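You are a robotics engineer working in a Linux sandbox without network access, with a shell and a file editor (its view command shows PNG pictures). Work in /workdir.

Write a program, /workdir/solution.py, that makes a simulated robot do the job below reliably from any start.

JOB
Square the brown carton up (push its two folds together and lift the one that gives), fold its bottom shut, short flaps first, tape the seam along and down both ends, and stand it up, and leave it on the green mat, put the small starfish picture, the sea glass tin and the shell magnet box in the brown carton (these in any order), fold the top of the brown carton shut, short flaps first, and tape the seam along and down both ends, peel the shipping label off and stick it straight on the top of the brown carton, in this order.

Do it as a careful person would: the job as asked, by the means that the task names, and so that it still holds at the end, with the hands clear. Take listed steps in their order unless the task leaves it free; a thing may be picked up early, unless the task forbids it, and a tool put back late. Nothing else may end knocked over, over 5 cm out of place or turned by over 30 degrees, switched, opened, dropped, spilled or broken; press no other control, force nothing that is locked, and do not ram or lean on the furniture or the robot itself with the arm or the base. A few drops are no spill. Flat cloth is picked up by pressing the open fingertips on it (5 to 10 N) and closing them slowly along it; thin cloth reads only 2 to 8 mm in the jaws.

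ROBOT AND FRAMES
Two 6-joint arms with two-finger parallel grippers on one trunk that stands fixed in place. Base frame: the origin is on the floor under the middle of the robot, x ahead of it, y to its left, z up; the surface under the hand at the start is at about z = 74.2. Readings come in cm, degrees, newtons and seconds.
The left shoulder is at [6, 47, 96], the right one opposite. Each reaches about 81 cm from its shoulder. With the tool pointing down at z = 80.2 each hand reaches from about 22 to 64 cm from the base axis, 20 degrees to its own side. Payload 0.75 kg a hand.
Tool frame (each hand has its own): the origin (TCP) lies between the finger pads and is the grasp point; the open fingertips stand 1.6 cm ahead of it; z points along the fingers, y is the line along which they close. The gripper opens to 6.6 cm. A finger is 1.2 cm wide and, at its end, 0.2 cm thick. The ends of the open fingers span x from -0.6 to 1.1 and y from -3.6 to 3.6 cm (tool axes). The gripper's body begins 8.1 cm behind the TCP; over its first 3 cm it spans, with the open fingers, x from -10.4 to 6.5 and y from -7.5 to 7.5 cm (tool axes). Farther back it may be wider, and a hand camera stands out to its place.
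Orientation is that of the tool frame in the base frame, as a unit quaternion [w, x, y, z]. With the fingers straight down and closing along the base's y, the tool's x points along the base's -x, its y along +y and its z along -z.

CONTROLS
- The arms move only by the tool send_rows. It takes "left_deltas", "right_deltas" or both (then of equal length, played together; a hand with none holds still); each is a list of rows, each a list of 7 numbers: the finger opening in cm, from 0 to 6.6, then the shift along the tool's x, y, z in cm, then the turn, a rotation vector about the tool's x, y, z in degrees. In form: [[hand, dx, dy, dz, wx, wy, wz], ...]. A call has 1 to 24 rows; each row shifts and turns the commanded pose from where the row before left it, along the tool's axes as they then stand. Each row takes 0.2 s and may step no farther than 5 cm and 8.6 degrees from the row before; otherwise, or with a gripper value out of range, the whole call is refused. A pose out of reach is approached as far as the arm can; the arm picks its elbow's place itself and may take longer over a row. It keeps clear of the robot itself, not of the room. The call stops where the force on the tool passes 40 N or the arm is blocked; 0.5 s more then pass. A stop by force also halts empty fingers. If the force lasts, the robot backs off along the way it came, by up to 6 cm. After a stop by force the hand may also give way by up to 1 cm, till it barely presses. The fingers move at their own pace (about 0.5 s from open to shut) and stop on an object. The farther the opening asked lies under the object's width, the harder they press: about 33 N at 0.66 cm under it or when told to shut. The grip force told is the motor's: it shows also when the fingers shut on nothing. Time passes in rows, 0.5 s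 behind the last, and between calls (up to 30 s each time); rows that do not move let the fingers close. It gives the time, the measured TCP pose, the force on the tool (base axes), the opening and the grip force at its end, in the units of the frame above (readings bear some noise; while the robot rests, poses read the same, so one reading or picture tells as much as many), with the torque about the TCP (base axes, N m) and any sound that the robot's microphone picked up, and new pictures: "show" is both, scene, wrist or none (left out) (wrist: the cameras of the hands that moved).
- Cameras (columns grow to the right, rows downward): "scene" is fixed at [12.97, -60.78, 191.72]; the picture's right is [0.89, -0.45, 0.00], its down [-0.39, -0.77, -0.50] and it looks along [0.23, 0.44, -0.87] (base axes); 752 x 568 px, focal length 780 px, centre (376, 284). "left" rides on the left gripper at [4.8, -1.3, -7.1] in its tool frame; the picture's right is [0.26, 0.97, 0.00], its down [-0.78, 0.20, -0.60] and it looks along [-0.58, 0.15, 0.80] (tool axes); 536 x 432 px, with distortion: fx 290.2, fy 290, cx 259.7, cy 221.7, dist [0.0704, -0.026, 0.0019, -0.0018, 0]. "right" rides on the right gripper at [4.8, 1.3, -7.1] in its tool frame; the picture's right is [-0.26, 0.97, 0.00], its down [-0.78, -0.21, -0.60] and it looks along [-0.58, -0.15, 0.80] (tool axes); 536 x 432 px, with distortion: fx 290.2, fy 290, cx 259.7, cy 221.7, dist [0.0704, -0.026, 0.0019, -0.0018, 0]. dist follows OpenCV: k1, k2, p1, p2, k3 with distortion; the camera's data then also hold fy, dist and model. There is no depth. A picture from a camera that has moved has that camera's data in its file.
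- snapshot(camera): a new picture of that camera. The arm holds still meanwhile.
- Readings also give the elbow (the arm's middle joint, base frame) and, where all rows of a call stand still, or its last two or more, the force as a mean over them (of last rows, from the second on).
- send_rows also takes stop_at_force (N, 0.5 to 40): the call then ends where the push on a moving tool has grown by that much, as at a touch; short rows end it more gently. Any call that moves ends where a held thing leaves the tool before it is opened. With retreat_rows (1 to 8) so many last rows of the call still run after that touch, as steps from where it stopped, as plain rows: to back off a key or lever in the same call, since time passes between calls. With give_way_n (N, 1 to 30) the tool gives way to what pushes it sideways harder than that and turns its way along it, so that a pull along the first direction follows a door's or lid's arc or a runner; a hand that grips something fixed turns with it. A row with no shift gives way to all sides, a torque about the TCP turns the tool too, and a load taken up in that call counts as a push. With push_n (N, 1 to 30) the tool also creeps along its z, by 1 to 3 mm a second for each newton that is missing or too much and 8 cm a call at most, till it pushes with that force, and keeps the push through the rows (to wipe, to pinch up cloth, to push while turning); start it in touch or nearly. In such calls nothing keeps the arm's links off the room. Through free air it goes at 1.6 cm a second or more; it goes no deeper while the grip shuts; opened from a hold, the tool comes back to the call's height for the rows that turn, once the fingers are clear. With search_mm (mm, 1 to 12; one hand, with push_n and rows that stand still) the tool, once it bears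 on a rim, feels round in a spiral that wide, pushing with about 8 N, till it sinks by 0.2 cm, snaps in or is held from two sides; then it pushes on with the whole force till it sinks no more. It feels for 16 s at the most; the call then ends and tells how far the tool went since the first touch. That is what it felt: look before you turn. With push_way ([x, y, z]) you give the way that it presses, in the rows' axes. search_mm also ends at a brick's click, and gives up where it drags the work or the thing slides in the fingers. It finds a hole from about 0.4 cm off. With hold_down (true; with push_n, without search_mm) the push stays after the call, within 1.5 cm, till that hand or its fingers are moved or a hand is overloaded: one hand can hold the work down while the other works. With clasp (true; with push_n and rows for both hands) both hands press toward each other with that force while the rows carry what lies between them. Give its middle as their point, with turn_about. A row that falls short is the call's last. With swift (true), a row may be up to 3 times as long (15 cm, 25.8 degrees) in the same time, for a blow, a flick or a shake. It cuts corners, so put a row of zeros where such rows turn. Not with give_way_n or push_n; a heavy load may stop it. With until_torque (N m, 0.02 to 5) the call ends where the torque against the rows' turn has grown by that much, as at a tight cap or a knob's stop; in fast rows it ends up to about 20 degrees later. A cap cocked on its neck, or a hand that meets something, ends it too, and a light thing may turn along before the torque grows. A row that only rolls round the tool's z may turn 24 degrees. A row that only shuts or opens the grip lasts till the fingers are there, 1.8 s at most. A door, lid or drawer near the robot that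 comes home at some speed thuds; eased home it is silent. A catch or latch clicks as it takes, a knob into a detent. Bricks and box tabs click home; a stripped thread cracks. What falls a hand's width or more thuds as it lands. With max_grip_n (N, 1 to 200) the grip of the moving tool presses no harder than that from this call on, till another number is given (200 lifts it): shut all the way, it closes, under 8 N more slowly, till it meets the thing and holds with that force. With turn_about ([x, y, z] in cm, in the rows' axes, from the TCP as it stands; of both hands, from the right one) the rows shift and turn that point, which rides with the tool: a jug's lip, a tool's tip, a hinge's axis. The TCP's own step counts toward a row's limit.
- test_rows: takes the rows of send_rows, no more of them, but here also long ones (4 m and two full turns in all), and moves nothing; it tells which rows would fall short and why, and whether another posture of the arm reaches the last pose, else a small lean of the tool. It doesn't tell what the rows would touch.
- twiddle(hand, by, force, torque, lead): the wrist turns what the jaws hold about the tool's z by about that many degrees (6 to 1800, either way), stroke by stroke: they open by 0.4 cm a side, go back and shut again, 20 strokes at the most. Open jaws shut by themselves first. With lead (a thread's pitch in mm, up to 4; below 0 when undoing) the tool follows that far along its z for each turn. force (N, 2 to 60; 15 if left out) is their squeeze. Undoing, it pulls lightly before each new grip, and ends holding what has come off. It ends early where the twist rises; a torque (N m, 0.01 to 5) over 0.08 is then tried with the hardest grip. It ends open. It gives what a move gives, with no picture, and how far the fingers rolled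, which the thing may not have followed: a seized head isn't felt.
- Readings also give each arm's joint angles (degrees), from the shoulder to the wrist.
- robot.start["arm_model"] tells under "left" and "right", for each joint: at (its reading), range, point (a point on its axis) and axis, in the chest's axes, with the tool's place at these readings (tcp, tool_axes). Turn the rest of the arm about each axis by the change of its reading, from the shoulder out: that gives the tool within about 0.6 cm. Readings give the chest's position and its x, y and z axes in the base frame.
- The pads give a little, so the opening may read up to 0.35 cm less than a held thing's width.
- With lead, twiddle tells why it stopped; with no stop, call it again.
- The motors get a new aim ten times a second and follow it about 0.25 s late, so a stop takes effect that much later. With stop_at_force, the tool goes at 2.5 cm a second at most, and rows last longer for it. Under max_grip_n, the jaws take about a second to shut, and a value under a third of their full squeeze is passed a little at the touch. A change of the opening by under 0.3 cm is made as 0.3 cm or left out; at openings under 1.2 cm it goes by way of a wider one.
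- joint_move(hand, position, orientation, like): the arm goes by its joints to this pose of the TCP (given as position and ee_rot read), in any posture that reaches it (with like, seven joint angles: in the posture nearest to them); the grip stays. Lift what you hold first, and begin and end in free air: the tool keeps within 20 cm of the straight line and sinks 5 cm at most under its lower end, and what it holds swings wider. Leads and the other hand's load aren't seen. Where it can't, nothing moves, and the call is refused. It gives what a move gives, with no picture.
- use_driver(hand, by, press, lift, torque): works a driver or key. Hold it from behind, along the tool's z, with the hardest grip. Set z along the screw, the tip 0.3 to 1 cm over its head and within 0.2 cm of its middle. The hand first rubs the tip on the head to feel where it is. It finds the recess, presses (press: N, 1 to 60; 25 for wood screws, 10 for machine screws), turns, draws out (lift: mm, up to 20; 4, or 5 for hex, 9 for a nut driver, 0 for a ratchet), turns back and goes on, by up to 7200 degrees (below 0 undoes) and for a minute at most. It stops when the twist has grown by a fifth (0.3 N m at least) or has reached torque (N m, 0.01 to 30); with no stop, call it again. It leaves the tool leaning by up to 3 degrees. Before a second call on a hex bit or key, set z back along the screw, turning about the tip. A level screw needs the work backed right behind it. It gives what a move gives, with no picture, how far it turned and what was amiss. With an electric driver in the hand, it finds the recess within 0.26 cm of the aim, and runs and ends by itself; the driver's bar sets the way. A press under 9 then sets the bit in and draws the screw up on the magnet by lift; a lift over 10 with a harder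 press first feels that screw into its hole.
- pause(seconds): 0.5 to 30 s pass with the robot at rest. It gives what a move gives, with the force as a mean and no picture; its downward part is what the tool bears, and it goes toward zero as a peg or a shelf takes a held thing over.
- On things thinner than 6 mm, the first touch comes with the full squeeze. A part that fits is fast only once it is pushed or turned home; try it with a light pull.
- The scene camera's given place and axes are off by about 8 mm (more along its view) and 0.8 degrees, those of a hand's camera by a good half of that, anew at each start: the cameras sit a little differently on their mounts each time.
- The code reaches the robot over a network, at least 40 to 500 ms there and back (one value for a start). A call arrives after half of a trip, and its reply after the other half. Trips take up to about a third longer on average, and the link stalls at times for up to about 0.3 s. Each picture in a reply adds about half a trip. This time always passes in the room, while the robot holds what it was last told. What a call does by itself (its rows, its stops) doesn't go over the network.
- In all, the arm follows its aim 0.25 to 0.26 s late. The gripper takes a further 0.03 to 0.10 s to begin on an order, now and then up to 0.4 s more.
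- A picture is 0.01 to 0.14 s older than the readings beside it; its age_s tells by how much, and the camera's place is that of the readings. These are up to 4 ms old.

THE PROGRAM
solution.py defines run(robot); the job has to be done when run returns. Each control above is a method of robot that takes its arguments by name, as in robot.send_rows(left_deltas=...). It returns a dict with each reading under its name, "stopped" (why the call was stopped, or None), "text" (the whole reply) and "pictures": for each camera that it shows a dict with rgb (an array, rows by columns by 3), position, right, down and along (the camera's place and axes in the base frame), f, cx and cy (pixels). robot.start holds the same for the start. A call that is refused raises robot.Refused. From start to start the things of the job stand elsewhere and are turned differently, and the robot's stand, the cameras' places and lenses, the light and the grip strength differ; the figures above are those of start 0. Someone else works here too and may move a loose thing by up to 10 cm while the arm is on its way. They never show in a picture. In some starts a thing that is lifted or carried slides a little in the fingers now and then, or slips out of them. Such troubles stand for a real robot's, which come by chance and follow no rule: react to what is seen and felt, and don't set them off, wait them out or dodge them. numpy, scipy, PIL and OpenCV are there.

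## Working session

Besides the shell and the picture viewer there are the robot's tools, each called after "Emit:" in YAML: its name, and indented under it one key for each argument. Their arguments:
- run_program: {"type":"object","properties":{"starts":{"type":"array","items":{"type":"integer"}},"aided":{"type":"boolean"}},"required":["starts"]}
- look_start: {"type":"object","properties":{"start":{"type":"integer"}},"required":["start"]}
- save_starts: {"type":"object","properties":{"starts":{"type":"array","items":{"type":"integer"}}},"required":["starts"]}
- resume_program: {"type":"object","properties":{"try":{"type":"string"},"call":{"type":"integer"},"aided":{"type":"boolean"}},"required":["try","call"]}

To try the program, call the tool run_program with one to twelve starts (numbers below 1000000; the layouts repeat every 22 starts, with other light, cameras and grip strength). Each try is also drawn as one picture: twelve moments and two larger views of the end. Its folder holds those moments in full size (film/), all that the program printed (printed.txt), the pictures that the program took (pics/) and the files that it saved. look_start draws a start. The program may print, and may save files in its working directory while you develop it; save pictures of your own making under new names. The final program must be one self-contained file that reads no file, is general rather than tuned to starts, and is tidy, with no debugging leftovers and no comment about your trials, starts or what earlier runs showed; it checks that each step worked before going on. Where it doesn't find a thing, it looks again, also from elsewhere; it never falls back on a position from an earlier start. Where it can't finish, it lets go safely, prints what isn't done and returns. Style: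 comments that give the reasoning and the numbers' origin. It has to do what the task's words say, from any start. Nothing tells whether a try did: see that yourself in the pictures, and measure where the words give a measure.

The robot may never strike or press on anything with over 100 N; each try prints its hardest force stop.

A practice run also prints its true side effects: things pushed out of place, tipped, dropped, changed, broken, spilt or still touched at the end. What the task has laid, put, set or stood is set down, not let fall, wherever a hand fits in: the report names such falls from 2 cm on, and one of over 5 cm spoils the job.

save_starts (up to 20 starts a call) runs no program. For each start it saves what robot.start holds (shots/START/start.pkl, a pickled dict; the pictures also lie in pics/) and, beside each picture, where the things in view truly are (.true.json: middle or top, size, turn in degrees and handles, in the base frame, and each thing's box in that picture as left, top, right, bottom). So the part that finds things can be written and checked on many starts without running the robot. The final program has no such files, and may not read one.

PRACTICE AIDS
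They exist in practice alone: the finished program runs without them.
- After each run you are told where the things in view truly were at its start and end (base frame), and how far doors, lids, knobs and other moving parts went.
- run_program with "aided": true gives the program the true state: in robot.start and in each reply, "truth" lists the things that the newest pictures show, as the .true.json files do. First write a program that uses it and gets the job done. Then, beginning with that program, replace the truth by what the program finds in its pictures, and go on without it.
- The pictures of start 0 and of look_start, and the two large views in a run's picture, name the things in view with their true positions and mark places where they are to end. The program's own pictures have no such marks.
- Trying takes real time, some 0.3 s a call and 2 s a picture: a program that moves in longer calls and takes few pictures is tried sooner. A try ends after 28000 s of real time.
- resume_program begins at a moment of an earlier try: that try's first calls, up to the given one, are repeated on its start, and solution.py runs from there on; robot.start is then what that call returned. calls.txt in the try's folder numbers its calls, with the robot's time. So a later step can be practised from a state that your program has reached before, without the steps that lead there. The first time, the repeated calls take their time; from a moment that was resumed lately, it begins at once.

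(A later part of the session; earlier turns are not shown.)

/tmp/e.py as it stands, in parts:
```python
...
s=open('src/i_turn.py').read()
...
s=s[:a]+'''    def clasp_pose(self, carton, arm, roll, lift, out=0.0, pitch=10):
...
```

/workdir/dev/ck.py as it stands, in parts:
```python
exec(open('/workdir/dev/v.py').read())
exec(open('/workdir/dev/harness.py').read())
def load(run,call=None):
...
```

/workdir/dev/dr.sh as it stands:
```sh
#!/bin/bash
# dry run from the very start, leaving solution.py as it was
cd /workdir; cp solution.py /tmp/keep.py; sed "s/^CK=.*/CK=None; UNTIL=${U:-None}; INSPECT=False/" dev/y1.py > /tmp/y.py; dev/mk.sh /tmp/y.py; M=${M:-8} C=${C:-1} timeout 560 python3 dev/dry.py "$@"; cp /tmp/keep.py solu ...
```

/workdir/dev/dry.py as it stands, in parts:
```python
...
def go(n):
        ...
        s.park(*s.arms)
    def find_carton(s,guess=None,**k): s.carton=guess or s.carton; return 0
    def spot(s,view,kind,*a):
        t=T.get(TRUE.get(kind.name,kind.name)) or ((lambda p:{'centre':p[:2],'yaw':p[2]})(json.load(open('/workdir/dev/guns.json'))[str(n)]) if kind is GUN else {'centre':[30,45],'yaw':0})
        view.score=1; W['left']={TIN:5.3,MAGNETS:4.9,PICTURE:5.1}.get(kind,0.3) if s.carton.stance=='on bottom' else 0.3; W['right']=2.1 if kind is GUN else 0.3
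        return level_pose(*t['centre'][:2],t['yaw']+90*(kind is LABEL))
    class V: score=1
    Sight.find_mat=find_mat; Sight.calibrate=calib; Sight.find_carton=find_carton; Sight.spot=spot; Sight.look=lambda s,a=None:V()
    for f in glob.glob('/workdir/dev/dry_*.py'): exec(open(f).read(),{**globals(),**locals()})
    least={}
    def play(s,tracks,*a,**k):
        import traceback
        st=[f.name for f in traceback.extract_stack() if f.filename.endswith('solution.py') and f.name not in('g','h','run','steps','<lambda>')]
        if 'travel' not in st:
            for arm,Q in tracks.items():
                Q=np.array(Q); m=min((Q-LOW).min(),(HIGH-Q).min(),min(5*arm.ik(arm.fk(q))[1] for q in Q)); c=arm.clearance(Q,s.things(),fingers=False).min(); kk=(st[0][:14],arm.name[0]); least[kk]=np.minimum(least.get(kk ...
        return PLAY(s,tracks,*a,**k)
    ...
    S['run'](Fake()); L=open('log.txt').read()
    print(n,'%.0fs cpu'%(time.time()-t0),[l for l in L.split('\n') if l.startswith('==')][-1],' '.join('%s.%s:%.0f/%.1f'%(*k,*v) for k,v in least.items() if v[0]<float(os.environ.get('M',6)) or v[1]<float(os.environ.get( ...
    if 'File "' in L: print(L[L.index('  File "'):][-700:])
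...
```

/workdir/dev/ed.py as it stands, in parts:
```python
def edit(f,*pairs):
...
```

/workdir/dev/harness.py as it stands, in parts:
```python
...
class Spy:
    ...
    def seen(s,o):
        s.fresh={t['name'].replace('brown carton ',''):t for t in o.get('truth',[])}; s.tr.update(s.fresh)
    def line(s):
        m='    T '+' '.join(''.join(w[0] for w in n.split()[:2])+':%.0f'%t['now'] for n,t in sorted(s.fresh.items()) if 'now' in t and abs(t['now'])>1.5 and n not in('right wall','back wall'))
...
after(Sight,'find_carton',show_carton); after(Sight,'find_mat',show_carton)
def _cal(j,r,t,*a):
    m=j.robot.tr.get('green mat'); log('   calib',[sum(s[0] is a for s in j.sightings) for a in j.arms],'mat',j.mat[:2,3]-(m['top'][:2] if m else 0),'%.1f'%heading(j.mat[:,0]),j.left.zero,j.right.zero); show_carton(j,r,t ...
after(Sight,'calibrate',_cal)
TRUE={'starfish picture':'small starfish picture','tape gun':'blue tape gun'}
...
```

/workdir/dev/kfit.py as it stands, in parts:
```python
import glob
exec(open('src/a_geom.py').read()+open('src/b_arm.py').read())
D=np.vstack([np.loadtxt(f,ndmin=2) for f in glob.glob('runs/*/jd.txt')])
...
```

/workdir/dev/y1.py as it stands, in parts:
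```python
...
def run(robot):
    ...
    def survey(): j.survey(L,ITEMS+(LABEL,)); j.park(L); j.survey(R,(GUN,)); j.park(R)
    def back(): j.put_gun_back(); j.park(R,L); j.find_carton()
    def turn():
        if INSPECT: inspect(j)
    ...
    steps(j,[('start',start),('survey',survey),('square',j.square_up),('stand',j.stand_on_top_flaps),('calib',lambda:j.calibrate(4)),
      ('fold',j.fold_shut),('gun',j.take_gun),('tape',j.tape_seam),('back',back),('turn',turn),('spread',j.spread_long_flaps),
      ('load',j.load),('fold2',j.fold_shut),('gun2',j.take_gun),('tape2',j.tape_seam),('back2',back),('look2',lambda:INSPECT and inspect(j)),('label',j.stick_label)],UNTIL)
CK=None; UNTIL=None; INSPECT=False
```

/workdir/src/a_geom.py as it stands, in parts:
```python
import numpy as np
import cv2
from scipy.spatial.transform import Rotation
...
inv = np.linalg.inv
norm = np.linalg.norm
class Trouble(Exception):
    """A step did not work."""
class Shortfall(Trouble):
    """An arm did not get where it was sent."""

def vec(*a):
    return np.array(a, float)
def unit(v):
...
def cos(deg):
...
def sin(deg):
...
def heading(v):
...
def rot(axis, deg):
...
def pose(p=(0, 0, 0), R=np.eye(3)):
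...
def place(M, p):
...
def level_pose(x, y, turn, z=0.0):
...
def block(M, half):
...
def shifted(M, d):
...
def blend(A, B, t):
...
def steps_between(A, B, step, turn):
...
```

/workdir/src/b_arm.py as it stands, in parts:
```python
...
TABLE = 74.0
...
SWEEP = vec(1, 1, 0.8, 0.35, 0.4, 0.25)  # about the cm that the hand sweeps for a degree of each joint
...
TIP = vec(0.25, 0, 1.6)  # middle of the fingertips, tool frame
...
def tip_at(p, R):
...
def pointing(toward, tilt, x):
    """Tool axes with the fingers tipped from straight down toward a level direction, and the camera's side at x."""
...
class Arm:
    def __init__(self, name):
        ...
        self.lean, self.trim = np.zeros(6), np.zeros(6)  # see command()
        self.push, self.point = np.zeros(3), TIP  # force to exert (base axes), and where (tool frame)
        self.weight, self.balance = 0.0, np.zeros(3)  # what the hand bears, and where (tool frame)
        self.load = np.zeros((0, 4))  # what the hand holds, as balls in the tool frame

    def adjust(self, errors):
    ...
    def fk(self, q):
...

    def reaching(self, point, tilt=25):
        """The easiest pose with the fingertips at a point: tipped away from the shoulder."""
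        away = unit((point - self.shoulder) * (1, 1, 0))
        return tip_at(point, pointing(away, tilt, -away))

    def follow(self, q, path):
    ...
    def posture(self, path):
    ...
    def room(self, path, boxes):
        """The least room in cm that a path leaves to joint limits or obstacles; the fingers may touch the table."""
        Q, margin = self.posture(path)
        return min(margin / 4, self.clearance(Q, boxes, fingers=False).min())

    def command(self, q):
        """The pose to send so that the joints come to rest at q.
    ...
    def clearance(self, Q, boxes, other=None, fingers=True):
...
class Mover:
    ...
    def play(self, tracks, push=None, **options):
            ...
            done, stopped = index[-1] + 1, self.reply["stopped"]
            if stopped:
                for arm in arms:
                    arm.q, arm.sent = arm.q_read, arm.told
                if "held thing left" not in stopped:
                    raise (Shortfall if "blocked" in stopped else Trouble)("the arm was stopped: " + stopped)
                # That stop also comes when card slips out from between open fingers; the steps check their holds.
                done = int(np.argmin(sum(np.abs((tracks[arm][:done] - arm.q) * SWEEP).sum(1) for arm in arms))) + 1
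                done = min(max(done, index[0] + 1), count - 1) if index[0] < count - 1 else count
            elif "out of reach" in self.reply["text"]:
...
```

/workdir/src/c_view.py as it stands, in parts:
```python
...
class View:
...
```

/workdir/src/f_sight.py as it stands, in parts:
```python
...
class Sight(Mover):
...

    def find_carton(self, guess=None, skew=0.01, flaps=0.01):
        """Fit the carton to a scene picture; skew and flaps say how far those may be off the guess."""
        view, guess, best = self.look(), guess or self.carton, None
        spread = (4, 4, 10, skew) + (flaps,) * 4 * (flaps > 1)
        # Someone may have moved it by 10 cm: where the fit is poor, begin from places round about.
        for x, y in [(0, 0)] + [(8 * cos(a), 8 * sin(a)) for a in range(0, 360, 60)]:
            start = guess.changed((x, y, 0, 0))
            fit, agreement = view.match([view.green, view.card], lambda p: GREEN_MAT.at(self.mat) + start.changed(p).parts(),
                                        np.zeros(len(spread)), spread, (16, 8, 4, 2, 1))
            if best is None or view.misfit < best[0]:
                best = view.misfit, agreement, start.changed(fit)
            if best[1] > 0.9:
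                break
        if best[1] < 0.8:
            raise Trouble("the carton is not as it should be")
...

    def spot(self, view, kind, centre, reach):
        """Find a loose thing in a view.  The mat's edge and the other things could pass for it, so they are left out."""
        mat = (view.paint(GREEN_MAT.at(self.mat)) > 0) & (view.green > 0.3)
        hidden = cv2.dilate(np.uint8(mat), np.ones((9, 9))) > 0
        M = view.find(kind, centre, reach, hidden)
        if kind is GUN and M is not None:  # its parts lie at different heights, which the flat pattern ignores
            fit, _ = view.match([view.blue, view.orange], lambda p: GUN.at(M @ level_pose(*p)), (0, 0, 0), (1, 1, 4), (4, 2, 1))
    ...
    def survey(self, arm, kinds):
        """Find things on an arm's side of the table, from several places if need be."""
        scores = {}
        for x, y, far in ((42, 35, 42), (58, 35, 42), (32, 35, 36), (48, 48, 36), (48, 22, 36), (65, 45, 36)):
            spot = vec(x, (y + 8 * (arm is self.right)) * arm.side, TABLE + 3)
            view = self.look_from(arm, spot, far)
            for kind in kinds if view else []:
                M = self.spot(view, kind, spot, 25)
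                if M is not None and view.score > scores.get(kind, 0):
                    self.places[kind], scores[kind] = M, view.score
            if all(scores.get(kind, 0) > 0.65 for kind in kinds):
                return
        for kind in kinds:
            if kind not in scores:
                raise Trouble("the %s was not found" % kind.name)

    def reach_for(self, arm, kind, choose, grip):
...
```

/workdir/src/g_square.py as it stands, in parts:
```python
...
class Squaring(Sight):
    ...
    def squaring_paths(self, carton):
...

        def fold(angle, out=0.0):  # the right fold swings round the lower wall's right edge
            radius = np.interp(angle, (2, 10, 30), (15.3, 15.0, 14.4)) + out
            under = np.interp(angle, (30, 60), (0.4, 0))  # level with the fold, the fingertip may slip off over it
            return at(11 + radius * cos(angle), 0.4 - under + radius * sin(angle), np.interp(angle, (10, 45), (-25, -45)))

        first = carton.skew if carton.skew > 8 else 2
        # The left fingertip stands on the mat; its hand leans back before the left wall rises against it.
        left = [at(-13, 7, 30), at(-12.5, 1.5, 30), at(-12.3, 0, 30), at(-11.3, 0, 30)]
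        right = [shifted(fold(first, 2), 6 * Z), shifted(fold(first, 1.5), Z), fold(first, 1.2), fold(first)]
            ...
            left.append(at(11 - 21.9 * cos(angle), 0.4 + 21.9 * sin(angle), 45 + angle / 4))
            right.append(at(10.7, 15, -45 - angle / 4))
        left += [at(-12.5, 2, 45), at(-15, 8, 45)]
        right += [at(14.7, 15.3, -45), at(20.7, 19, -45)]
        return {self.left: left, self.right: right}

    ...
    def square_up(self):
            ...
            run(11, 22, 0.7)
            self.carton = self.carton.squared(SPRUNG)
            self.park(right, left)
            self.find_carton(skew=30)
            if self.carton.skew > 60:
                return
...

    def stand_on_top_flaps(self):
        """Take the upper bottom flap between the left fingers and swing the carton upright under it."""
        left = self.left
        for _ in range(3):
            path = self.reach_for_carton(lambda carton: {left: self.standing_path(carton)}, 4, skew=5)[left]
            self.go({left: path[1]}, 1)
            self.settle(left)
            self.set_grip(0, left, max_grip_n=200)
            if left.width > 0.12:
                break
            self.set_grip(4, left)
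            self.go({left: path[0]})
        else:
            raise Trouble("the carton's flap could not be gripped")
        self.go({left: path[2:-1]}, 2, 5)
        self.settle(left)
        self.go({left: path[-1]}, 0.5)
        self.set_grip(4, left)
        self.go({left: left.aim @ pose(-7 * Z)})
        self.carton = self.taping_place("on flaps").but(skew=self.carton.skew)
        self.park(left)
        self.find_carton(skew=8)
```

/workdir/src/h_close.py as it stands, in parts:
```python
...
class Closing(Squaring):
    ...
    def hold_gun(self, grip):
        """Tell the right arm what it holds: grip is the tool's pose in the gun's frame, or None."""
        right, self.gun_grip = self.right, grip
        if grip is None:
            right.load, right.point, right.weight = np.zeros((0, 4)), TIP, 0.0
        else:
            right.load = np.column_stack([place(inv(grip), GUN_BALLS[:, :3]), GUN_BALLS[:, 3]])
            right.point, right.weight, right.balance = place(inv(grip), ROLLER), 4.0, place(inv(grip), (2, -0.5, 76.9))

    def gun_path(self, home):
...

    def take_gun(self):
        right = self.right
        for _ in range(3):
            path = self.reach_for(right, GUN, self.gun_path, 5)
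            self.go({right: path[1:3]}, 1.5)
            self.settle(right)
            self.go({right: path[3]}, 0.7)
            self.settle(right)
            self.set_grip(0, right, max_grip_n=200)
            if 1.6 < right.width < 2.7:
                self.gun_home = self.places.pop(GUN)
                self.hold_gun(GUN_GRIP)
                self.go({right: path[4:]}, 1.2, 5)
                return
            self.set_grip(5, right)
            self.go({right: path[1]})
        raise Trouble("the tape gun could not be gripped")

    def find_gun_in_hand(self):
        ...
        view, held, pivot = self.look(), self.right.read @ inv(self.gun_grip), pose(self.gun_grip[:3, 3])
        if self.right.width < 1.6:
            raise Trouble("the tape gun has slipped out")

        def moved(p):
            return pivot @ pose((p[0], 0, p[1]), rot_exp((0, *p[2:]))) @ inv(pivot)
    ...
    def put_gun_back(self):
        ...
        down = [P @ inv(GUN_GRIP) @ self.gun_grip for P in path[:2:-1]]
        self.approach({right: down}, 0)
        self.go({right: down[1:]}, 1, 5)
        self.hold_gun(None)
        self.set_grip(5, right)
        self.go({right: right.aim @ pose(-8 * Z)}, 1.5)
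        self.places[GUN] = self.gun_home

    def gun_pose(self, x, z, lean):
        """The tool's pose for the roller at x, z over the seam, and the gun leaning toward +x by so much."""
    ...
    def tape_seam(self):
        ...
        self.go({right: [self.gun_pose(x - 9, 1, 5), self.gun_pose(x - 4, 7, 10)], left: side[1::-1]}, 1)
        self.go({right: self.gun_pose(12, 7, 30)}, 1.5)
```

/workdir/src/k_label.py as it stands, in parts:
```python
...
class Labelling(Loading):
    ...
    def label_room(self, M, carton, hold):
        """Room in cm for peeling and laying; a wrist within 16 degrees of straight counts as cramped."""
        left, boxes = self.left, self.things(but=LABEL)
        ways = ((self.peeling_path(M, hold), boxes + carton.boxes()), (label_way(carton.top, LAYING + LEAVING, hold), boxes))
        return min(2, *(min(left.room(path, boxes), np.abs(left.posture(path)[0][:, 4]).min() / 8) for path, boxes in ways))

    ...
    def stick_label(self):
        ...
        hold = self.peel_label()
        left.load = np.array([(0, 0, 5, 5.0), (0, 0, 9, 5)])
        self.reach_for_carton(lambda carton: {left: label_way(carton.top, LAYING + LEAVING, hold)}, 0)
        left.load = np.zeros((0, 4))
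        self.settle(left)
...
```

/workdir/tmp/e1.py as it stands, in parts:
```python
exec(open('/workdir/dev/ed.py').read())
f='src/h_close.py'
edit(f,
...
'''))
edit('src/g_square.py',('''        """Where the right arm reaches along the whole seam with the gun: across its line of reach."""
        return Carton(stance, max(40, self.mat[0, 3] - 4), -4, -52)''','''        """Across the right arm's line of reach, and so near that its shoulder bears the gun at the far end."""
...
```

```bash
cd /workdir && python3 - <<'E'
import sys; sys.path.insert(0,'dev')
from ed import edit
edit('src/a_geom.py',('''def vec(*a):''','''class Slipped(Trouble):
    """A hand has lost what it held."""


def vec(*a):'''))
edit('src/b_arm.py',
('''        self.push, self.point = np.zeros(3), TIP  # force to exert (base axes), and where (tool frame)
        self.weight, self.balance = 0.0, np.zeros(3)  # what the hand bears, and where (tool frame)
        self.load = np.zeros((0, 4))  # what the hand holds, as balls in the tool frame
''','''        self.push = np.zeros(3)  # force to exert, base axes
        self.carry()

    def carry(self, least=-1.0, balls=(), weight=0.0, balance=TIP, point=TIP):
        """Say what the hand holds (tool frame): the opening under which it is lost, its shape as balls
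        (x, y, z, radius), its weight and where that acts, and the point that works on other things.
        """
        self.least, self.load = least, np.reshape(balls, (-1, 4))
        self.weight, self.balance, self.point = weight, balance, point
'''),
('''    def reaching(self, point, tilt=25):
        """The easiest pose with the fingertips at a point: tipped away from the shoulder."""
        away = unit((point - self.shoulder) * (1, 1, 0))
        return tip_at(point, pointing(away, tilt, -away))
''','''    def reaching(self, point):
        """The easiest pose with the fingertips at a point: tipped away from the shoulder, short of a straight wrist."""
        away = (point - self.shoulder) * (1, 1, 0)
        return tip_at(point, pointing(unit(away), np.interp(norm(away), (32, 54), (3, 25)), -away))
'''),
('''        """The least room in cm that a path leaves to joint limits or obstacles; the fingers may touch the table."""
        Q, margin = self.posture(path)
        return min(margin / 4, self.clearance(Q, boxes, fingers=False).min())
''','''        """The least room in cm to obstacles, to joint limits and to a straight wrist; the fingers may touch the table."""
        Q, margin = self.posture(path)
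        return min(margin / 4, np.abs(Q[:, 4]).min() / 7, self.clearance(Q, boxes, fingers=False).min())
'''),
('''            if stopped:
                for arm in arms:
                    arm.q, arm.sent = arm.q_read, arm.told
                if "held thing left" not in stopped:
                    raise (Shortfall if "blocked" in stopped else Trouble)("the arm was stopped: " + stopped)
                # That stop also comes when card slips out from between open fingers; the steps check their holds.
''','''            for arm in arms if stopped else ():
                arm.q, arm.sent = arm.q_read, arm.told
            for arm in arms:
                if arm.width < arm.least:
                    arm.carry()
                    arm.push = 0 * Z
                    raise Slipped("the %s hand lost its hold" % arm.name)
            if stopped:
                if "held thing left" not in stopped:
                    raise (Shortfall if "blocked" in stopped else Trouble)("the arm was stopped: " + stopped)
                # That stop also comes when card slides out from between open fingers, which does no harm.
'''),
('''                for arm in arms:
                    self.anchor(arm)
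                if max(np.abs((arm.q - tracks[arm][done - 1]) * SWEEP).sum() for arm in arms) > 10:
                    raise Shortfall("a pose was out of reach")
                for arm in arms:
                    arm.q = tracks[arm][done - 1]
''','''                goals = {arm: tracks[arm][done - 1] for arm in arms}
                for arm in arms:
                    self.anchor(arm)
                if any(steps_between(arm.read, arm.fk(q), 3, 12) > 1 or np.abs(arm.q - q).max() > 45 for arm, q in goals.items()):
                    raise Shortfall("a pose was out of reach")
                for arm, q in goals.items():
                    arm.q = q
'''))

edit('src/f_sight.py',
('''    def find_carton(self, guess=None, skew=0.01, flaps=0.01):
        """Fit the carton to a scene picture; skew and flaps say how far those may be off the guess."""
        view, guess, best = self.look(), guess or self.carton, None
''','''    def find_carton(self, *guesses, skew=0.01, flaps=0.01):
        """Fit the carton to a scene picture, and tell by how many cm it had to be moved.

        It is in one of the guessed states; skew and flaps say how far those may be off the guess.
        """
        view, best = self.look(), None
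'''),
('''            start = guess.changed((x, y, 0, 0))
            fit, agreement = view.match([view.green, view.card], lambda p: GREEN_MAT.at(self.mat) + start.changed(p).parts(),
                                        np.zeros(len(spread)), spread, (16, 8, 4, 2, 1))
            if best is None or view.misfit < best[0]:
                best = view.misfit, agreement, start.changed(fit)
            if best[1] > 0.9:
                break
''','''            for guess in guesses or [self.carton]:
                def parts(p):
                    return GREEN_MAT.at(self.mat) + start.changed(p).parts()

                start = guess.changed((x, y, 0, 0))
                fit, agreement = view.match([view.green, view.card], parts, np.zeros(len(spread)), spread, (16, 8, 4, 2, 1))
                if best is None or view.misfit < best[0]:
                    best = view.misfit, agreement, start.changed(fit)
            if best[1] > 0.92:
                break
'''),
('''        """Find things on an arm's side of the table, from several places if need be."""
        scores = {}
        for x, y, far in ((42, 35, 42), (58, 35, 42), (32, 35, 36), (48, 48, 36), (48, 22, 36), (65, 45, 36)):
            spot = vec(x, (y + 8 * (arm is self.right)) * arm.side, TABLE + 3)
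            view = self.look_from(arm, spot, far)
            for kind in kinds if view else []:
                M = self.spot(view, kind, spot, 25)
                if M is not None and view.score > scores.get(kind, 0):
                    self.places[kind], scores[kind] = M, view.score
            if all(scores.get(kind, 0) > 0.65 for kind in kinds):
                return
        for kind in kinds:
            if kind not in scores:
                raise Trouble("the %s was not found" % kind.name)
''','''        """Find things on an arm's side of the table with its camera."""
        scores = dict.fromkeys(kinds, 0)

        def spots():
            """Where they were last, where the scene camera sees something like them, and then all over."""
            yield from [self.places[kind][:2, 3] for kind in kinds if kind in self.places]
            self.park(arm)
            scene = self.look()
            for kind in kinds:
                if scores[kind] < 0.65:
                    yield scene.search(kind, (50, 32 * arm.side), 25, kind.turns, 0.4, self.bare_mat(scene))[0][:2]
            yield from [(x, y * arm.side) for y in (38, 22, 50) for x in (42, 60, 30)]

        for x, y in spots():
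            view = self.look_from(arm, vec(x, y, TABLE + 3), 40)
            for kind in kinds if view else []:
                M = self.spot(view, kind, (x, y), 25)
                if M is not None and view.score > scores[kind]:
                    self.places[kind], scores[kind] = M, view.score
            if min(scores.values()) > 0.65:
                break
        for kind in kinds:
            if not scores[kind]:
                raise Trouble("the %s was not found" % kind.name)
'''),
('''    def spot(self, view, kind, centre, reach):
        """Find a loose thing in a view.  The mat's edge and the other things could pass for it, so they are left out."""
        mat = (view.paint(GREEN_MAT.at(self.mat)) > 0) & (view.green > 0.3)
        hidden = cv2.dilate(np.uint8(mat), np.ones((9, 9))) > 0
        M = view.find(kind, centre, reach, hidden)
''','''    def bare_mat(self, view):
        """The mat's pixels, as its edge could pass for a thing's."""
        mat = (view.paint(GREEN_MAT.at(self.mat)) > 0) & (view.green > 0.3)
        return cv2.dilate(np.uint8(mat), np.ones((7, 7))) > 0

    def spot(self, view, kind, centre, reach):
        """The pose of a loose thing in a view, or None."""
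        M = view.find(kind, centre, reach, self.bare_mat(view))
'''))

edit('src/g_square.py',
('''        def fold(angle, out=0.0):  # the right fold swings round the lower wall's right edge
            radius = np.interp(angle, (2, 10, 30), (15.3, 15.0, 14.4)) + out
            under = np.interp(angle, (30, 60), (0.4, 0))  # level with the fold, the fingertip may slip off over it
            return at(11 + radius * cos(angle), 0.4 - under + radius * sin(angle), np.interp(angle, (10, 45), (-25, -45)))
''','''        def fold(angle, out=0.0):
            """The right fold swings round the lower wall's right edge, against the flank of the finger.

            That flank has to face the left fold: if it faced higher, the carton would ride up it.
            """
            aside, under = np.interp(angle, (2, 10, 45), (0.3, 0, 0.2)), np.interp(angle, (2, 10, 45), (0.35, 0.45, 1.2))
            return at(11 + aside + out + 15 * cos(angle), CARD - under + 15 * sin(angle), np.interp(angle, (10, 45), (-22, -5)))
'''),
('''            right.append(at(10.7, 15, -45 - angle / 4))
''','''            right.append(at(10.7, 14.3, -8 - angle / 2))
'''),
('''        right += [at(14.7, 15.3, -45), at(20.7, 19, -45)]
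''','''        right += [at(16, 14.3, -15), at(19, 20, -15)]
'''),
('''            self.carton = self.carton.squared(SPRUNG)
            self.park(right, left)
            self.find_carton(skew=30)
''','''            self.carton = self.carton.squared(SPRUNG)
            self.park(right, left)
            self.find_carton(self.carton, self.carton.squared(4), skew=20)
'''),
('''    def stand_on_top_flaps(self):
        """Take the upper bottom flap between the left fingers and swing the carton upright under it."""
        left = self.left
        for _ in range(3):
            path = self.reach_for_carton(lambda carton: {left: self.standing_path(carton)}, 4, skew=5)[left]
            self.go({left: path[1]}, 1)
            self.settle(left)
            self.set_grip(0, left, max_grip_n=200)
            if left.width > 0.12:
                break
            self.set_grip(4, left)
            self.go({left: path[0]})
        else:
            raise Trouble("the carton's flap could not be gripped")
        self.go({left: path[2:-1]}, 2, 5)
        self.settle(left)
        self.go({left: path[-1]}, 0.5)
        self.set_grip(4, left)
        self.go({left: left.aim @ pose(-7 * Z)})
        self.carton = self.taping_place("on flaps").but(skew=self.carton.skew)
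        self.park(left)
        self.find_carton(skew=8)
''','''    def stand_on_top_flaps(self):
        """Take the upper bottom flap between the left fingers and swing the carton upright under it."""
        left = self.left
        for _ in range(4):
            path = self.reach_for_carton(lambda carton: {left: self.standing_path(carton)}, 4, skew=5)[left]
            lying, upright = self.carton, self.taping_place("on flaps").but(skew=self.carton.skew)
            self.go({left: path[1]}, 1)
            self.settle(left)
            self.set_grip(0, left, max_grip_n=200)
            try:
                left.carry(0.12)
                self.go({left: path[2:-1]}, 2, 5)
                self.settle(left)
                self.go({left: path[-1]}, 0.5)
                left.carry()
                states = [upright]
            except Slipped:
                states = [lying, lying.but(x=upright.x, y=upright.y, turn=-85), upright, upright.but(turn=-85)]
            self.set_grip(4, left)
            self.go({left: left.aim @ pose(-7 * Z)})
            self.carton = states[0]
            self.park(left)
            self.find_carton(*states, skew=8)
            if self.carton.stance == "on flaps":
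                return
        raise Trouble("the carton could not be stood on its top flaps")
'''))

edit('src/h_close.py',
('''        """Tell the right arm what it holds: grip is the tool's pose in the gun's frame, or None."""
        right, self.gun_grip = self.right, grip
        if grip is None:
            right.load, right.point, right.weight = np.zeros((0, 4)), TIP, 0.0
        else:
            right.load = np.column_stack([place(inv(grip), GUN_BALLS[:, :3]), GUN_BALLS[:, 3]])
            right.point, right.weight, right.balance = place(inv(grip), ROLLER), 4.0, place(inv(grip), (2, -0.5, 76.9))
''','''        """grip is the tool's pose in the gun's frame.  The handle is 2.2 cm thick and the gun weighs 4 N."""
        self.gun_grip, gun = grip, inv(grip)
        balls = np.column_stack([place(gun, GUN_BALLS[:, :3]), GUN_BALLS[:, 3]])
        self.right.carry(1.5, balls, 4.0, place(gun, (2, -0.5, 76.9)), place(gun, ROLLER))
'''),
('''    def take_gun(self):
        right = self.right
        for _ in range(3):
            path = self.reach_for(right, GUN, self.gun_path, 5)
            self.go({right: path[1:3]}, 1.5)
            self.settle(right)
            self.go({right: path[3]}, 0.7)
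            self.settle(right)
            self.set_grip(0, right, max_grip_n=200)
            if 1.6 < right.width < 2.7:
                self.gun_home = self.places.pop(GUN)
                self.hold_gun(GUN_GRIP)
                self.go({right: path[4:]}, 1.2, 5)
                return
            self.set_grip(5, right)
            self.go({right: path[1]})
        raise Trouble("the tape gun could not be gripped")
''','''    def grip_handle(self, path):
        """Go in along three poses and shut the hand on the gun's handle."""
        right = self.right
        self.go({right: path[:2]}, 1.5)
        self.settle(right)
        self.go({right: path[2]}, 0.7)
        self.settle(right)
        self.set_grip(0, right, max_grip_n=200)
        if not 1.6 < right.width < 2.7:
            raise Slipped("the tape gun's handle was missed")

    def release_handle(self):
        self.right.carry()
        self.set_grip(5, self.right)
        self.go({self.right: self.right.aim @ pose(-7 * Z)}, 1.5)

    def take_gun(self):
        path = self.reach_for(self.right, GUN, self.gun_path, 5)
        self.gun_home = self.places[GUN]
        self.grip_handle(path[1:4])
        del self.places[GUN]
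        self.hold_gun(GUN_GRIP)
        self.go({self.right: path[4:]}, 1.2, 5)

    def bring_gun_home(self):
        """After a slip: find the gun and slide it back to where it lay."""
        right = self.right

        def path(turn, pitch, lean):
            R = rot(X, lean) @ pointing(X, pitch, rot(Z, turn) @ X)
            here, home = (M @ pose(GUN_GRIP[:3, 3], R) for M in (self.places[GUN], self.gun_home))
            return [here @ pose(-back * Z) for back in (7, 3, 0)] + [shifted(blend(here, home, t), 0.3 * Z) for t in (0.1, 0.5, 1)]

        self.places[GUN] = pose((*place(right.read, 4 * Z)[:2], 0))
        self.set_grip(5, right)
        for _ in range(4):
            self.survey(right, [GUN])
            if steps_between(self.places[GUN], self.gun_home, 2, 8) == 1:
                return
            boxes = self.things(but=GUN) + self.carton.boxes()
            slants = sorted(((pitch, lean) for pitch in (5, -15, 25, -35, 45) for lean in (0, 12, -12)), key=norm)
            best = max((path(turn, *slant) for slant in slants for turn in (0, 180)), key=lambda p: min(right.room(p, boxes), 1))
            self.approach({right: best}, 5)
            with suppress(Slipped):
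                self.grip_handle(best[:3])
                self.go({right: best[3:]}, 1, 4)
                self.places[GUN] = self.gun_home
            self.release_handle()
        raise Trouble("the tape gun could not be brought back to its place")
'''),
('''        if self.right.width < 1.6:
            raise Trouble("the tape gun has slipped out")

''','''
'''),
('''        self.approach({right: down}, 0)
        self.go({right: down[1:]}, 1, 5)
        self.hold_gun(None)
        self.set_grip(5, right)
        self.go({right: right.aim @ pose(-8 * Z)}, 1.5)
        self.places[GUN] = self.gun_home
''','''        try:
            self.approach({right: down}, 0)
            self.go({right: down[1:]}, 1, 5)
            self.release_handle()
            self.places[GUN] = self.gun_home
        except Slipped:
            self.bring_gun_home()
'''),
('''        self.go({right: self.gun_pose(12, 7, 30)}, 1.5)
''','''        self.go({right: self.gun_pose(12, 7, 30)}, 1.5)

    def tape_up(self):
        for _ in range(5):
            try:
                self.take_gun()
                self.tape_seam()
                self.put_gun_back()
                break
            except Slipped:
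                self.bring_gun_home()
        else:
            raise Trouble("the tape gun keeps slipping out")
        self.park(self.right, self.left)
        self.find_carton()
'''))
edit('src/a_geom.py',('import numpy as np\n','from contextlib import suppress\n\nimport numpy as np\n'))
edit('src/k_label.py',
('''        """Room in cm for peeling and laying; a wrist within 16 degrees of straight counts as cramped."""
''','''        """Room in cm for peeling and laying."""
'''),
("return min(2, *(min(left.room(path, boxes), np.abs(left.posture(path)[0][:, 4]).min() / 8) for path, boxes in ways))","return min(2, *(left.room(path, boxes) for path, boxes in ways))"),
("left.load = np.array([(0, 0, 5, 5.0), (0, 0, 9, 5)])","left.carry(balls=[(0, 0, 5, 5), (0, 0, 9, 5)])"),
("left.load = np.zeros((0, 4))","left.carry()"))
E
```

```text
(no output)
```

```bash
cd /workdir && python3 - <<'E'
import sys; sys.path.insert(0,'dev')
from ed import edit
edit('src/h_close.py',
('''        """Go in along three poses and shut the hand on the gun's handle."""''','''        """Go in along three poses and shut the hand on the gun's handle.  False if it is not there."""'''),
('''        if not 1.6 < right.width < 2.7:
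            raise Slipped("the tape gun's handle was missed")
''','''        return 1.6 < right.width < 2.7
'''),
('''        path = self.reach_for(self.right, GUN, self.gun_path, 5)
        self.gun_home = self.places[GUN]
        self.grip_handle(path[1:4])
        del self.places[GUN]
        self.hold_gun(GUN_GRIP)
        self.go({self.right: path[4:]}, 1.2, 5)
''','''        for _ in range(3):
            path = self.reach_for(self.right, GUN, self.gun_path, 5)
            if self.grip_handle(path[1:4]):
                self.gun_home = self.places.pop(GUN)
                self.hold_gun(GUN_GRIP)
                return self.go({self.right: path[4:]}, 1.2, 5)
            self.release_handle()
        raise Trouble("the tape gun could not be gripped")
'''),
('''            with suppress(Slipped):
                self.grip_handle(best[:3])
                self.go''','''            if self.grip_handle(best[:3]):
                self.go'''))
edit('src/a_geom.py',('from contextlib import suppress\n\n',''))
E
cat > src/j_load.py <<'E'
# ----------------------------------------------------------------------------
# Putting the three things in: side by side, across the carton.
# ----------------------------------------------------------------------------
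# Place along the carton, and the hand's lean toward the middle that keeps its body off the short flap.
SLOTS = {PICTURE: (6.6, 20), MAGNETS: (-6.6, -20), TIN: (0, 0)}
PITCH = 6  # toward the camera's side, which leaves both cameras the same room over the long flaps


class Loading(Turning):
    def picking_path(self, kind, M):
        """Over a thing and down round its long sides, as upright as its neighbours allow."""
        def path(turn, pitch, lean):
            R = rot(X, lean) @ pointing(-X, PITCH + pitch, X)
            grip = M @ level_pose(0, 0, turn) @ tip_at(Z * (TABLE + 2 * kind.boxes[0][1][2] - 2.1), R)
            return [grip @ pose((3, 0, -11)), grip @ pose(-4 * Z), grip]

        slants = sorted(((pitch, lean) for pitch in range(-40, 31, 10) for lean in (0, 10, -10)), key=norm)
        paths = [path(turn, *slant) for slant in slants for turn in range(0, 360, 30 if kind is TIN else 180)]
        return self.left.roomiest(paths, self.things(but=kind) + self.carton.boxes(), 1)

    def pick_up(self, kind):
        """Returns the thing's corners in the tool frame."""
        left, (body, half) = self.left, kind.boxes[0]
        path = self.reach_for(left, kind, lambda M: self.picking_path(kind, M), 6.6)
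        self.go({left: path[1]}, 1.5)
        self.settle(left, within=0.15)
        self.go({left: path[2]}, 0.7)
        self.settle(left, within=0.15)
        self.set_grip(0, left, max_grip_n=22)
        corners = block(inv(left.read) @ self.places.pop(kind) @ body, half)
        left.carry(2 * half[1] - 0.9, np.column_stack([corners, np.ones(len(corners))]))
        self.nudge(left, 2 * Z, 0.7)
        self.nudge(left, 6 * Z, 1.5)
        return corners

    def slot_path(self, kind, corners):
        """From above the flaps down to where the thing's lowest corner is just over the floor."""
        along, lean = SLOTS[kind]
        floor = MAT + CARD * (2 if along else 1) + 0.25  # the short flaps do not reach to the middle

        def path(side, back):
            R = rot(Z, self.carton.turn) @ rot(Y, -lean) @ pointing(-side * Y, PITCH, side * Y)
            spots = corners @ R.T
            at = place(self.carton.frame, (along, 0, 0)) - spots.mean(0)
            down = pose((at[0], at[1], floor - spots[:, 2].min()), R)
            above = tip_at(place(self.carton.rim, (0, 0, FLAP + 4.5)), rot(self.carton.frame[:3, 1], lean - back) @ R)
            return [above] + [down @ pose(-up * Z) for up in (7, 2.5, 0)]

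        return self.left.roomiest([path(side, back) for back in (10, 20, 30) for side in (1, -1)], [], 2)

    def put_in(self, kind):
        left = self.left
        corners = self.pick_up(kind)
        self.approach({left: self.slot_path(kind, corners)}, 0)
        self.find_carton()
        path = self.slot_path(kind, corners)
        self.go({left: path[:3]}, 1.2)
        self.settle(left)
        self.go({left: path[3]}, 0.5)
        self.settle(left, within=0.3)
        left.carry()
        self.set_grip(min(left.width + 1, 6.6), left)
        self.go({left: path[2::-1]}, 1.2)

    def is_inside(self, kind):
        middle = self.carton.frame[:3, 3]
        view = self.look_from(self.left, middle, 33)
        M = self.spot(view, kind, middle, 10)
        return M is not None and (np.abs(place(inv(self.carton.frame), M[:3, 3])[:2]) < (HALF_LONG, HALF_SHORT)).all()

    def load(self):
        left = self.left
        for kind in ITEMS:
            for _ in range(6):
                try:
                    self.put_in(kind)
                    break
                except Slipped:
                    self.places[kind] = pose((*left.read[:2, 3], 0))
                    self.set_grip(5.5, left)
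                    self.go({left: left.aim @ pose(-5 * Z)})
                if norm(left.read[:2, 3] - self.carton.frame[:2, 3]) < 16 and self.is_inside(kind):
                    del self.places[kind]
                    break
                self.survey(left, [kind])
            else:
                raise Trouble("the %s could not be put in" % kind.name)
        self.is_inside(TIN)
        self.park(left)


E
python3 - <<'E'
import sys; sys.path.insert(0,'/workdir/dev')
from ed import edit
edit('src/b_arm.py',('''    def command(self, q):''','''    def roomiest(self, paths, boxes, enough):
        """The first path that has room enough, or else the one with the most."""
        rooms = []
        for path in paths:
            rooms.append(self.room(path, boxes))
            if rooms[-1] >= enough:
                break
        return paths[int(np.argmax(rooms))]

    def command(self, q):'''))
edit('src/h_close.py',('''            best = max((path(turn, *slant) for slant in slants for turn in (0, 180)), key=lambda p: min(right.room(p, boxes), 1))
''','''            best = right.roomiest([path(turn, *slant) for slant in slants for turn in (0, 180)], boxes, 1)
'''))
edit('dev/y1.py',('''    def back(): j.put_gun_back(); j.park(R,L); j.find_carton()
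''',''),
("('gun',j.take_gun),('tape',j.tape_seam),('back',back),","('tape',j.tape_up),"),
("('gun2',j.take_gun),('tape2',j.tape_seam),('back2',back),","('tape2',j.tape_up),"))
edit('dev/harness.py',('''        s.fresh={t['name'].replace('brown carton ',''):t for t in o.get('truth',[])}; s.tr.update(s.fresh)
''','''        s.fresh={t['name'].replace('brown carton ',''):dict(t) for t in o.get('truth',[])}
        j=s.job
        if j and j.sightings and 'green mat' in s.tr and j.mat is not None and hasattr(j,'calibrated'):
            T=j.mat@inv(level_pose(*s.tr['green mat']['top'][:2],0))
            for n,t in s.fresh.items():
                if n!='green mat':
                    for k in('centre','top','handles'):
                        if k in t and np.size(t[k]) and not isinstance(t[k][0],dict): t[k]=np.round(place(T,t[k]),1).tolist()
                    if 'yaw' in t: t['yaw']+=heading(T[:,0])
        s.tr.update(s.fresh)
'''),
("def _cal(j,r,t,*a):\n","def _cal(j,r,t,*a):\n    j.calibrated=1\n"))
E
grep -n "find_carton" dev/dry.py; sed -i 's/def find_carton(s,guess=None,\*\*k): s.carton=guess or s.carton; return 0/def find_carton(s,guess=None,*a,**k): s.carton=guess or s.carton; return 0/' dev/dry.py
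python3 - <<'E'
import sys; sys.path.insert(0,'/workdir/dev')
from ed import edit
edit('dev/dry.py',("least[kk]=np.minimum(least.get(kk,(99,99)),(m,c))","least[kk]=np.minimum(least.get(kk,(99,99,99)),(m,c,np.abs(Q[:,4]).min()))"),
("'%s.%s:%.0f/%.1f'%","'%s.%s:%.0f/%.1f/s%.0f'%"),("or v[1]<float(os.environ.get('C',1))","or v[1]<float(os.environ.get('C',1)) or v[2]<10"),
("    class V: score=1\n","    class V:\n        score=1\n        def search(s,kind,*a): return spot(J[0],s,kind)[:3,3],1\n    Sight.bare_mat=lambda s,v:0\n"),
("if 'travel' not in st:","if 'travel' not in st:\n            st=st[1:] if st[0]=='tape_up' else st"))
E
dev/set.sh None None False; M=5 C=-3 dev/dr.sh 0 1 2 3 7 10 17
```

```text
35:    def find_carton(s,guess=None,**k): s.carton=guess or s.carton; return 0
41:    Sight.find_mat=find_mat; Sight.calibrate=calib; Sight.find_carton=find_carton; Sight.spot=spot; Sight.look=lambda s,a=None:V()
0 35s cpu == end call 371 t 975 fold_shut.r:12/7.2/s8 take_gun.r:15/-4.9/s44 put_gun_back.r:15/-4.9/s44 load.l:5/-2.2/s28
1 33s cpu == end call 363 t 927 fold_shut.r:12/7.2/s8
2 35s cpu == end call 364 t 924 fold_shut.r:12/7.2/s8
3 25s cpu == end call 368 t 929 fold_shut.r:12/7.2/s8
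7 27s cpu == end call 366 t 940 fold_shut.l:3/11.1/s11 fold_shut.r:8/8.0/s6
10 29s cpu == end call 363 t 936 fold_shut.l:3/9.4/s11 fold_shut.r:8/8.0/s6 take_gun.r:8/-3.9/s50 put_gun_back.r:8/-4.3/s53 load.l:4/-2.2/s28
17 20s cpu == end call 366 t 956 fold_shut.l:3/11.8/s11 fold_shut.r:8/8.0/s6 take_gun.r:15/-3.3/s45 put_gun_back.r:15/-3.7/s45 load.l:4/-2.2/s32
```

```bash
cd /workdir && sed -i "s/kk=(st\[0\]\[:14\],arm.name\[0\])/kk=('.'.join(x[:12] for x in st[:int(os.environ.get('D',1))]),arm.name[0])/" dev/dry.py && D=3 M=5 C=-5 dev/dr.sh 1 7
```

```text
1 15s cpu == end call 363 t 927 fold_shut.fold_long_fl.go.r:12/7.3/s8 fold_shut.press.r:21/10.1/s8 fold_shut.go.r:17/9.9/s8
7 17s cpu == end call 366 t 940 fold_shut.fold_short_f.crease.l:3/11.8/s51 fold_shut.fold_long_fl.go.r:8/8.2/s6 fold_shut.press.r:14/11.6/s7 fold_shut.go.r:12/11.6/s8
```

Emit:
run_program:
  starts: [0,1,3,4,5,6,7,8,9,10,11,12]
  aided: true

```text
start 0: the program ran to its end; ended at 1016 s after 501 calls; force stops 0; side effects: order tin is still touched; picture: runs/075_start0/film.png
truly, at the start (base frame, cm): brown carton middle [41.6, -6.6, 74.4], turned -109.0 degrees; green mat top [42.8, -1.5, 74.2], turned -90.0 degrees; small starfish picture middle [30.9, 25.2, 75.6], turned -174.0 degrees; brown carton inside top [37.6, -5.3, 82.0], turned -109.0 degrees; sea glass tin middle [45.2, 34.5, 75.8], turned -127.0 degrees; shell magnet box middle [35.5, 41.8, 75.6], turned -58.0 degrees; shipping label middle [62.9, 25.7, 81.5], turned -67.0 degrees; brown carton left bottom flap middle [34.9, -0.7, 75.0], turned to 0.0 degrees (shut 90.0, open 0.0); brown carton front bottom flap middle [33.4, -3.9, 74.4], turned to 0.0 degrees (shut 90.0, open 0.0); brown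 carton left wall middle [42.7, -3.3, 75.0], turned to 2.0 degrees (shut 90.0, open 0.0); brown carton back bottom flap middle [28.6, -18.1, 75.3], turned to 0.0 degrees (shut 90.0, open 0.0); brown carton back wall middle [36.8, -20.8, 75.3], turned to 178.0 degrees (shut 90.0, open 0.0); brown carton left top flap middle [50.5, -5.9, 75.0], turned to 0.0 degrees (shut 90.0, open 0.0); brown carton front top flap middle [49.8, -9.4, 74.4], turned to 0.0 degrees (shut 90.0, open 0.0); brown carton right bottom flap middle [27.8, -21.5, 74.6], turned to -0.0 degrees (shut 90.0, open 0.0); brown carton right wall middle [35.6, -24.2, 74.6], turned to 2.0 degrees (shut 90.0, open 0.0)
truly, at the end (base frame, cm): brown carton middle [45.9, 2.7, 79.2], turned -85.0 degrees; small starfish picture middle [39.2, -4.6, 76.5], turned 7.0 degrees; brown carton inside top [38.2, 2.1, 75.0], turned -85.0 degrees; sea glass tin middle [38.1, 2.2, 96.2], turned 59.0 degrees; shell magnet box middle [37.3, 9.0, 76.5], turned -174.0 degrees; shipping label middle [62.9, 25.7, 81.5], turned -67.0 degrees; brown carton left top flap middle [37.3, 13.1, 87.4], turned to -1.5 degrees (shut 90.0, open 0.0); brown carton right top flap middle [39.2, -9.3, 87.4], turned to 0.0 degrees (shut 90.0, open 0.0); brown carton front top flap middle [49.2, 3.0, 85.8], turned to -61.4 degrees (shut 90.0, open 0.0); brown carton back top flap middle [27.3, 0.7, 85.8], turned to -61.4 degrees (shut 90.0, open 0.0); brown carton back wall middle [30.6, 1.0, 79.2], turned to 91.8 degrees (shut 90.0, open 0.0); brown carton left wall middle [37.3, 13.0, 79.2], turned to 88.2 degrees (shut 90.0, open 0.0); brown carton right wall middle [39.2, -9.3, 79.2], turned to 88.2 degrees (shut 90.0, open 0.0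); brown carton front bottom flap middle [42.1, 2.4, 74.4], turned to 90.1 degrees (shut 90.0, open 0.0); brown carton back bottom flap middle [34.4, 1.3, 74.4], turned to 90.0 degrees (shut 90.0, open 0.0); brown carton left bottom flap middle [37.7, 9.2, 74.7], turned to 89.8 degrees (shut 90.0, open 0.0)
truly, parts that move: brown carton left bottom flap turns from 90 (shut) to 0 (open) degrees: 0 at the start, -0.7 to 143.4 on the way, 89.8 at the end; brown carton front bottom flap turns from 90 (shut) to 0 (open) degrees: 0 at the start, -3 to 90.3 on the way, 90.1 at the end; brown carton left wall turns from 90 (shut) to 0 (open) degrees: 2 at the start, 2 to 126 on the way, 88.2 at the end; brown carton back bottom flap turns from 90 (shut) to 0 (open) degrees: 0 at the start, -7.4 to 90.3 on the way, 90 at the end; brown carton back wall turns from 90 (shut) to 0 (open) degrees: 178 at the start, 54 to 178 on the way, 91.8 at the end; brown carton left top flap turns from 90 (shut) to 0 (open) degrees: 0 at the start, -1.5 to 0 on the way, -1.5 at the end; brown carton front top flap turns from 90 (shut) to 0 (open) degrees: 0 at the start, -110.8 to 3.8 on the way, -61.4 at the end; brown carton right bottom flap turns from 90 (shut) to 0 (open) degrees: -0 at the start, -0.6 to 143.4 on the way, 89.8 at the end

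start 1: the program ran to its end; ended at 659 s after 301 calls; force stops 0; side effects: order gun is still touched; picture: runs/075_start1/film.png
truly, at the start (base frame, cm): brown carton middle [46.6, -4.0, 74.4], turned -98.0 degrees; green mat top [42.8, -1.5, 74.2], turned -90.0 degrees; small starfish picture middle [38.2, 24.7, 75.7], turned 41.0 degrees; brown carton inside top [42.4, -3.4, 82.0], turned -98.0 degrees; sea glass tin middle [32.6, 38.0, 75.8], turned 125.0 degrees; shell magnet box middle [48.2, 39.5, 75.6], turned 144.0 degrees; shipping label middle [64.7, 28.0, 81.5], turned -97.0 degrees; brown carton front bottom flap middle [38.0, -2.7, 74.4], turned to 0.0 degrees (shut 90.0, open 0.0); brown carton left bottom flap middle [38.9, 0.7, 75.0], turned to 0.0 degrees (shut 90.0, open 0.0); brown carton back bottom flap middle [35.9, -17.6, 75.3], turned to 0.0 degrees (shut 90.0, open 0.0); brown carton left wall middle [47.1, -0.5, 75.0], turned to 2.0 degrees (shut 90.0, open 0.0); brown carton back wall middle [44.4, -18.8, 75.3], turned to 178.0 degrees (shut 90.0, open 0.0); brown carton right bottom flap middle [35.8, -21.1, 74.6], turned to -0.0 degrees (shut 90.0, open 0.0); brown carton right wall middle [43.9, -22.3, 74.6], turned to 2.0 degrees (shut 90.0, open 0.0); brown carton left top flap middle [55.2, -1.7, 75.0], turned to 0.0 degrees (shut 90.0, open 0.0); brown carton front top flap middle [55.1, -5.2, 74.4], turned to 0.0 degrees (shut 90.0, open 0.0)
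truly, at the end (base frame, cm): brown carton middle [34.0, -11.3, 86.6], turned -48.0 degrees; small starfish picture middle [38.2, 24.7, 75.7], turned 41.0 degrees; sea glass tin middle [32.6, 38.0, 75.8], turned 125.0 degrees; shell magnet box middle [48.2, 39.5, 75.6], turned 144.0 degrees; shipping label middle [64.7, 28.0, 81.5], turned -97.0 degrees; blue tape gun middle [42.1, -9.5, 109.9], turned 133.0 degrees; brown carton back bottom flap middle [42.9, -3.9, 91.4], turned to 90.3 degrees (shut 90.0, open 0.0); brown carton left bottom flap middle [34.8, -0.9, 91.0], turned to 90.0 degrees (shut 90.0, open 0.0); brown carton back wall middle [45.7, -1.3, 86.6], turned to 91.8 degrees (shut 90.0, open 0.0); brown carton left wall middle [32.4, 2.0, 86.6], turned to 88.2 degrees (shut 90.0, open 0.0); brown carton front bottom flap middle [36.8, -8.7, 91.4], turned to 90.2 degrees (shut 90.0, open 0.0); brown carton right bottom flap middle [44.9, -11.7, 91.0], turned to 90.0 degrees (shut 90.0, open 0.0); brown carton back top flap middle [45.7, -1.3, 78.0], turned to 0.3 degrees (shut 90.0, open 0.0); brown carton left top flap middle [32.4, 2.0, 78.4], turned to 0.0 degrees (shut 90.0, open 0.0); brown carton right wall middle [47.4, -14.6, 86.6], turned to 88.2 degrees (shut 90.0, open 0.0); brown carton front top flap middle [34.1, -11.2, 78.0], turned to 1.3 degrees (shut 90.0, open 0.0)
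truly, parts that move: brown carton front bottom flap turns from 90 (shut) to 0 (open) degrees: 0 at the start, -5 to 90.3 on the way, 90.2 at the end; brown carton left bottom flap turns from 90 (shut) to 0 (open) degrees: 0 at the start, -1 to 144.2 on the way, 90 at the end; brown carton back bottom flap turns from 90 (shut) to 0 (open) degrees: 0 at the start, -6.9 to 90.3 on the way, 90.3 at the end; brown carton left wall turns from 90 (shut) to 0 (open) degrees: 2 at the start, 2 to 126.4 on the way, 88.2 at the end; brown carton back wall turns from 90 (shut) to 0 (open) degrees: 178 at the start, 53.6 to 178 on the way, 91.8 at the end; brown carton right bottom flap turns from 90 (shut) to 0 (open) degrees: -0 at the start, -0.7 to 143.4 on the way, 90 at the end; brown carton right wall turns from 90 (shut) to 0 (open) degrees: 2 at the start, 2 to 126.4 on the way, 88.2 at the end; brown carton left top flap turns from 90 (shut) to 0 (open) degrees: 0 at the start, 0 to 0 on the way, 0 at the end

start 3: the program ran to its end; ended at 671 s after 309 calls; force stops 0; side effects: order carton back bottom is still touched; order carton front bottom is still touched; order gun is still touched; picture: runs/075_start3/film.png
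truly, at the start (base frame, cm): green mat top [42.8, -1.5, 74.2], turned -90.0 degrees; small starfish picture middle [28.0, 27.9, 75.6], turned 35.0 degrees; brown carton inside top [42.3, -1.4, 82.0], turned -112.0 degrees; sea glass tin middle [40.2, 39.9, 75.8], turned -37.0 degrees; shell magnet box middle [47.4, 26.9, 75.6], turned 166.0 degrees; shipping label middle [67.1, 25.9, 81.5], turned -105.0 degrees; brown carton back bottom flap middle [32.5, -13.5, 75.3], turned to 0.0 degrees (shut 90.0, open 0.0); brown carton right bottom flap middle [31.5, -16.9, 74.6], turned to -0.0 degrees (shut 90.0, open 0.0); brown carton front bottom flap middle [38.2, 0.3, 74.4], turned to 0.0 degrees (shut 90.0, open 0.0); brown carton left bottom flap middle [39.9, 3.4, 75.0], turned to 0.0 degrees (shut 90.0, open 0.0); brown carton back wall middle [40.4, -16.8, 75.3], turned to 178.0 degrees (shut 90.0, open 0.0); brown carton right wall middle [39.1, -20.1, 74.6], turned to 2.0 degrees (shut 90.0, open 0.0); brown carton left wall middle [47.5, 0.3, 75.0], turned to 2.0 degrees (shut 90.0, open 0.0); brown carton back top flap middle [48.4, -20.1, 75.3], turned to 0.0 degrees (shut 90.0, open 0.0); brown carton right top flap middle [46.7, -23.2, 74.6], turned to -0.0 degrees (shut 90.0, open 0.0); label feeder middle [69.6, 25.3, 77.7], turned -105.0 degrees
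truly, at the end (base frame, cm): brown carton middle [34.0, -13.0, 86.6], turned -47.0 degrees; small starfish picture middle [28.0, 27.9, 75.6], turned 35.0 degrees; brown carton inside top [39.6, -7.7, 90.8], turned -47.0 degrees; sea glass tin middle [40.2, 39.9, 75.8], turned -37.0 degrees; shell magnet box middle [47.4, 26.9, 75.6], turned 166.0 degrees; shipping label middle [67.1, 25.9, 81.5], turned -105.0 degrees; brown carton left bottom flap middle [34.6, -2.5, 91.0], turned to 90.0 degrees (shut 90.0, open 0.0); brown carton left wall middle [32.1, 0.4, 86.6], turned to 88.8 degrees (shut 90.0, open 0.0); blue tape gun middle [61.6, -24.6, 90.6], turned 110.0 degrees; brown carton back bottom flap middle [42.6, -5.3, 91.4], turned to 90.3 degrees (shut 90.0, open 0.0); brown carton front bottom flap middle [36.8, -10.4, 91.4], turned to 90.3 degrees (shut 90.0, open 0.0); brown carton back wall middle [45.4, -2.7, 86.6], turned to 91.2 degrees (shut 90.0, open 0.0); brown carton left top flap middle [32.1, 0.4, 78.3], turned to 0.0 degrees (shut 90.0, open 0.0); brown carton right bottom flap middle [44.8, -13.2, 91.0], turned to 90.1 degrees (shut 90.0, open 0.0); brown carton back top flap middle [45.5, -2.6, 78.0], turned to -2.2 degrees (shut 90.0, open 0.0); brown carton front top flap middle [34.2, -12.8, 78.0], turned to 4.0 degrees (shut 90.0, open 0.0)
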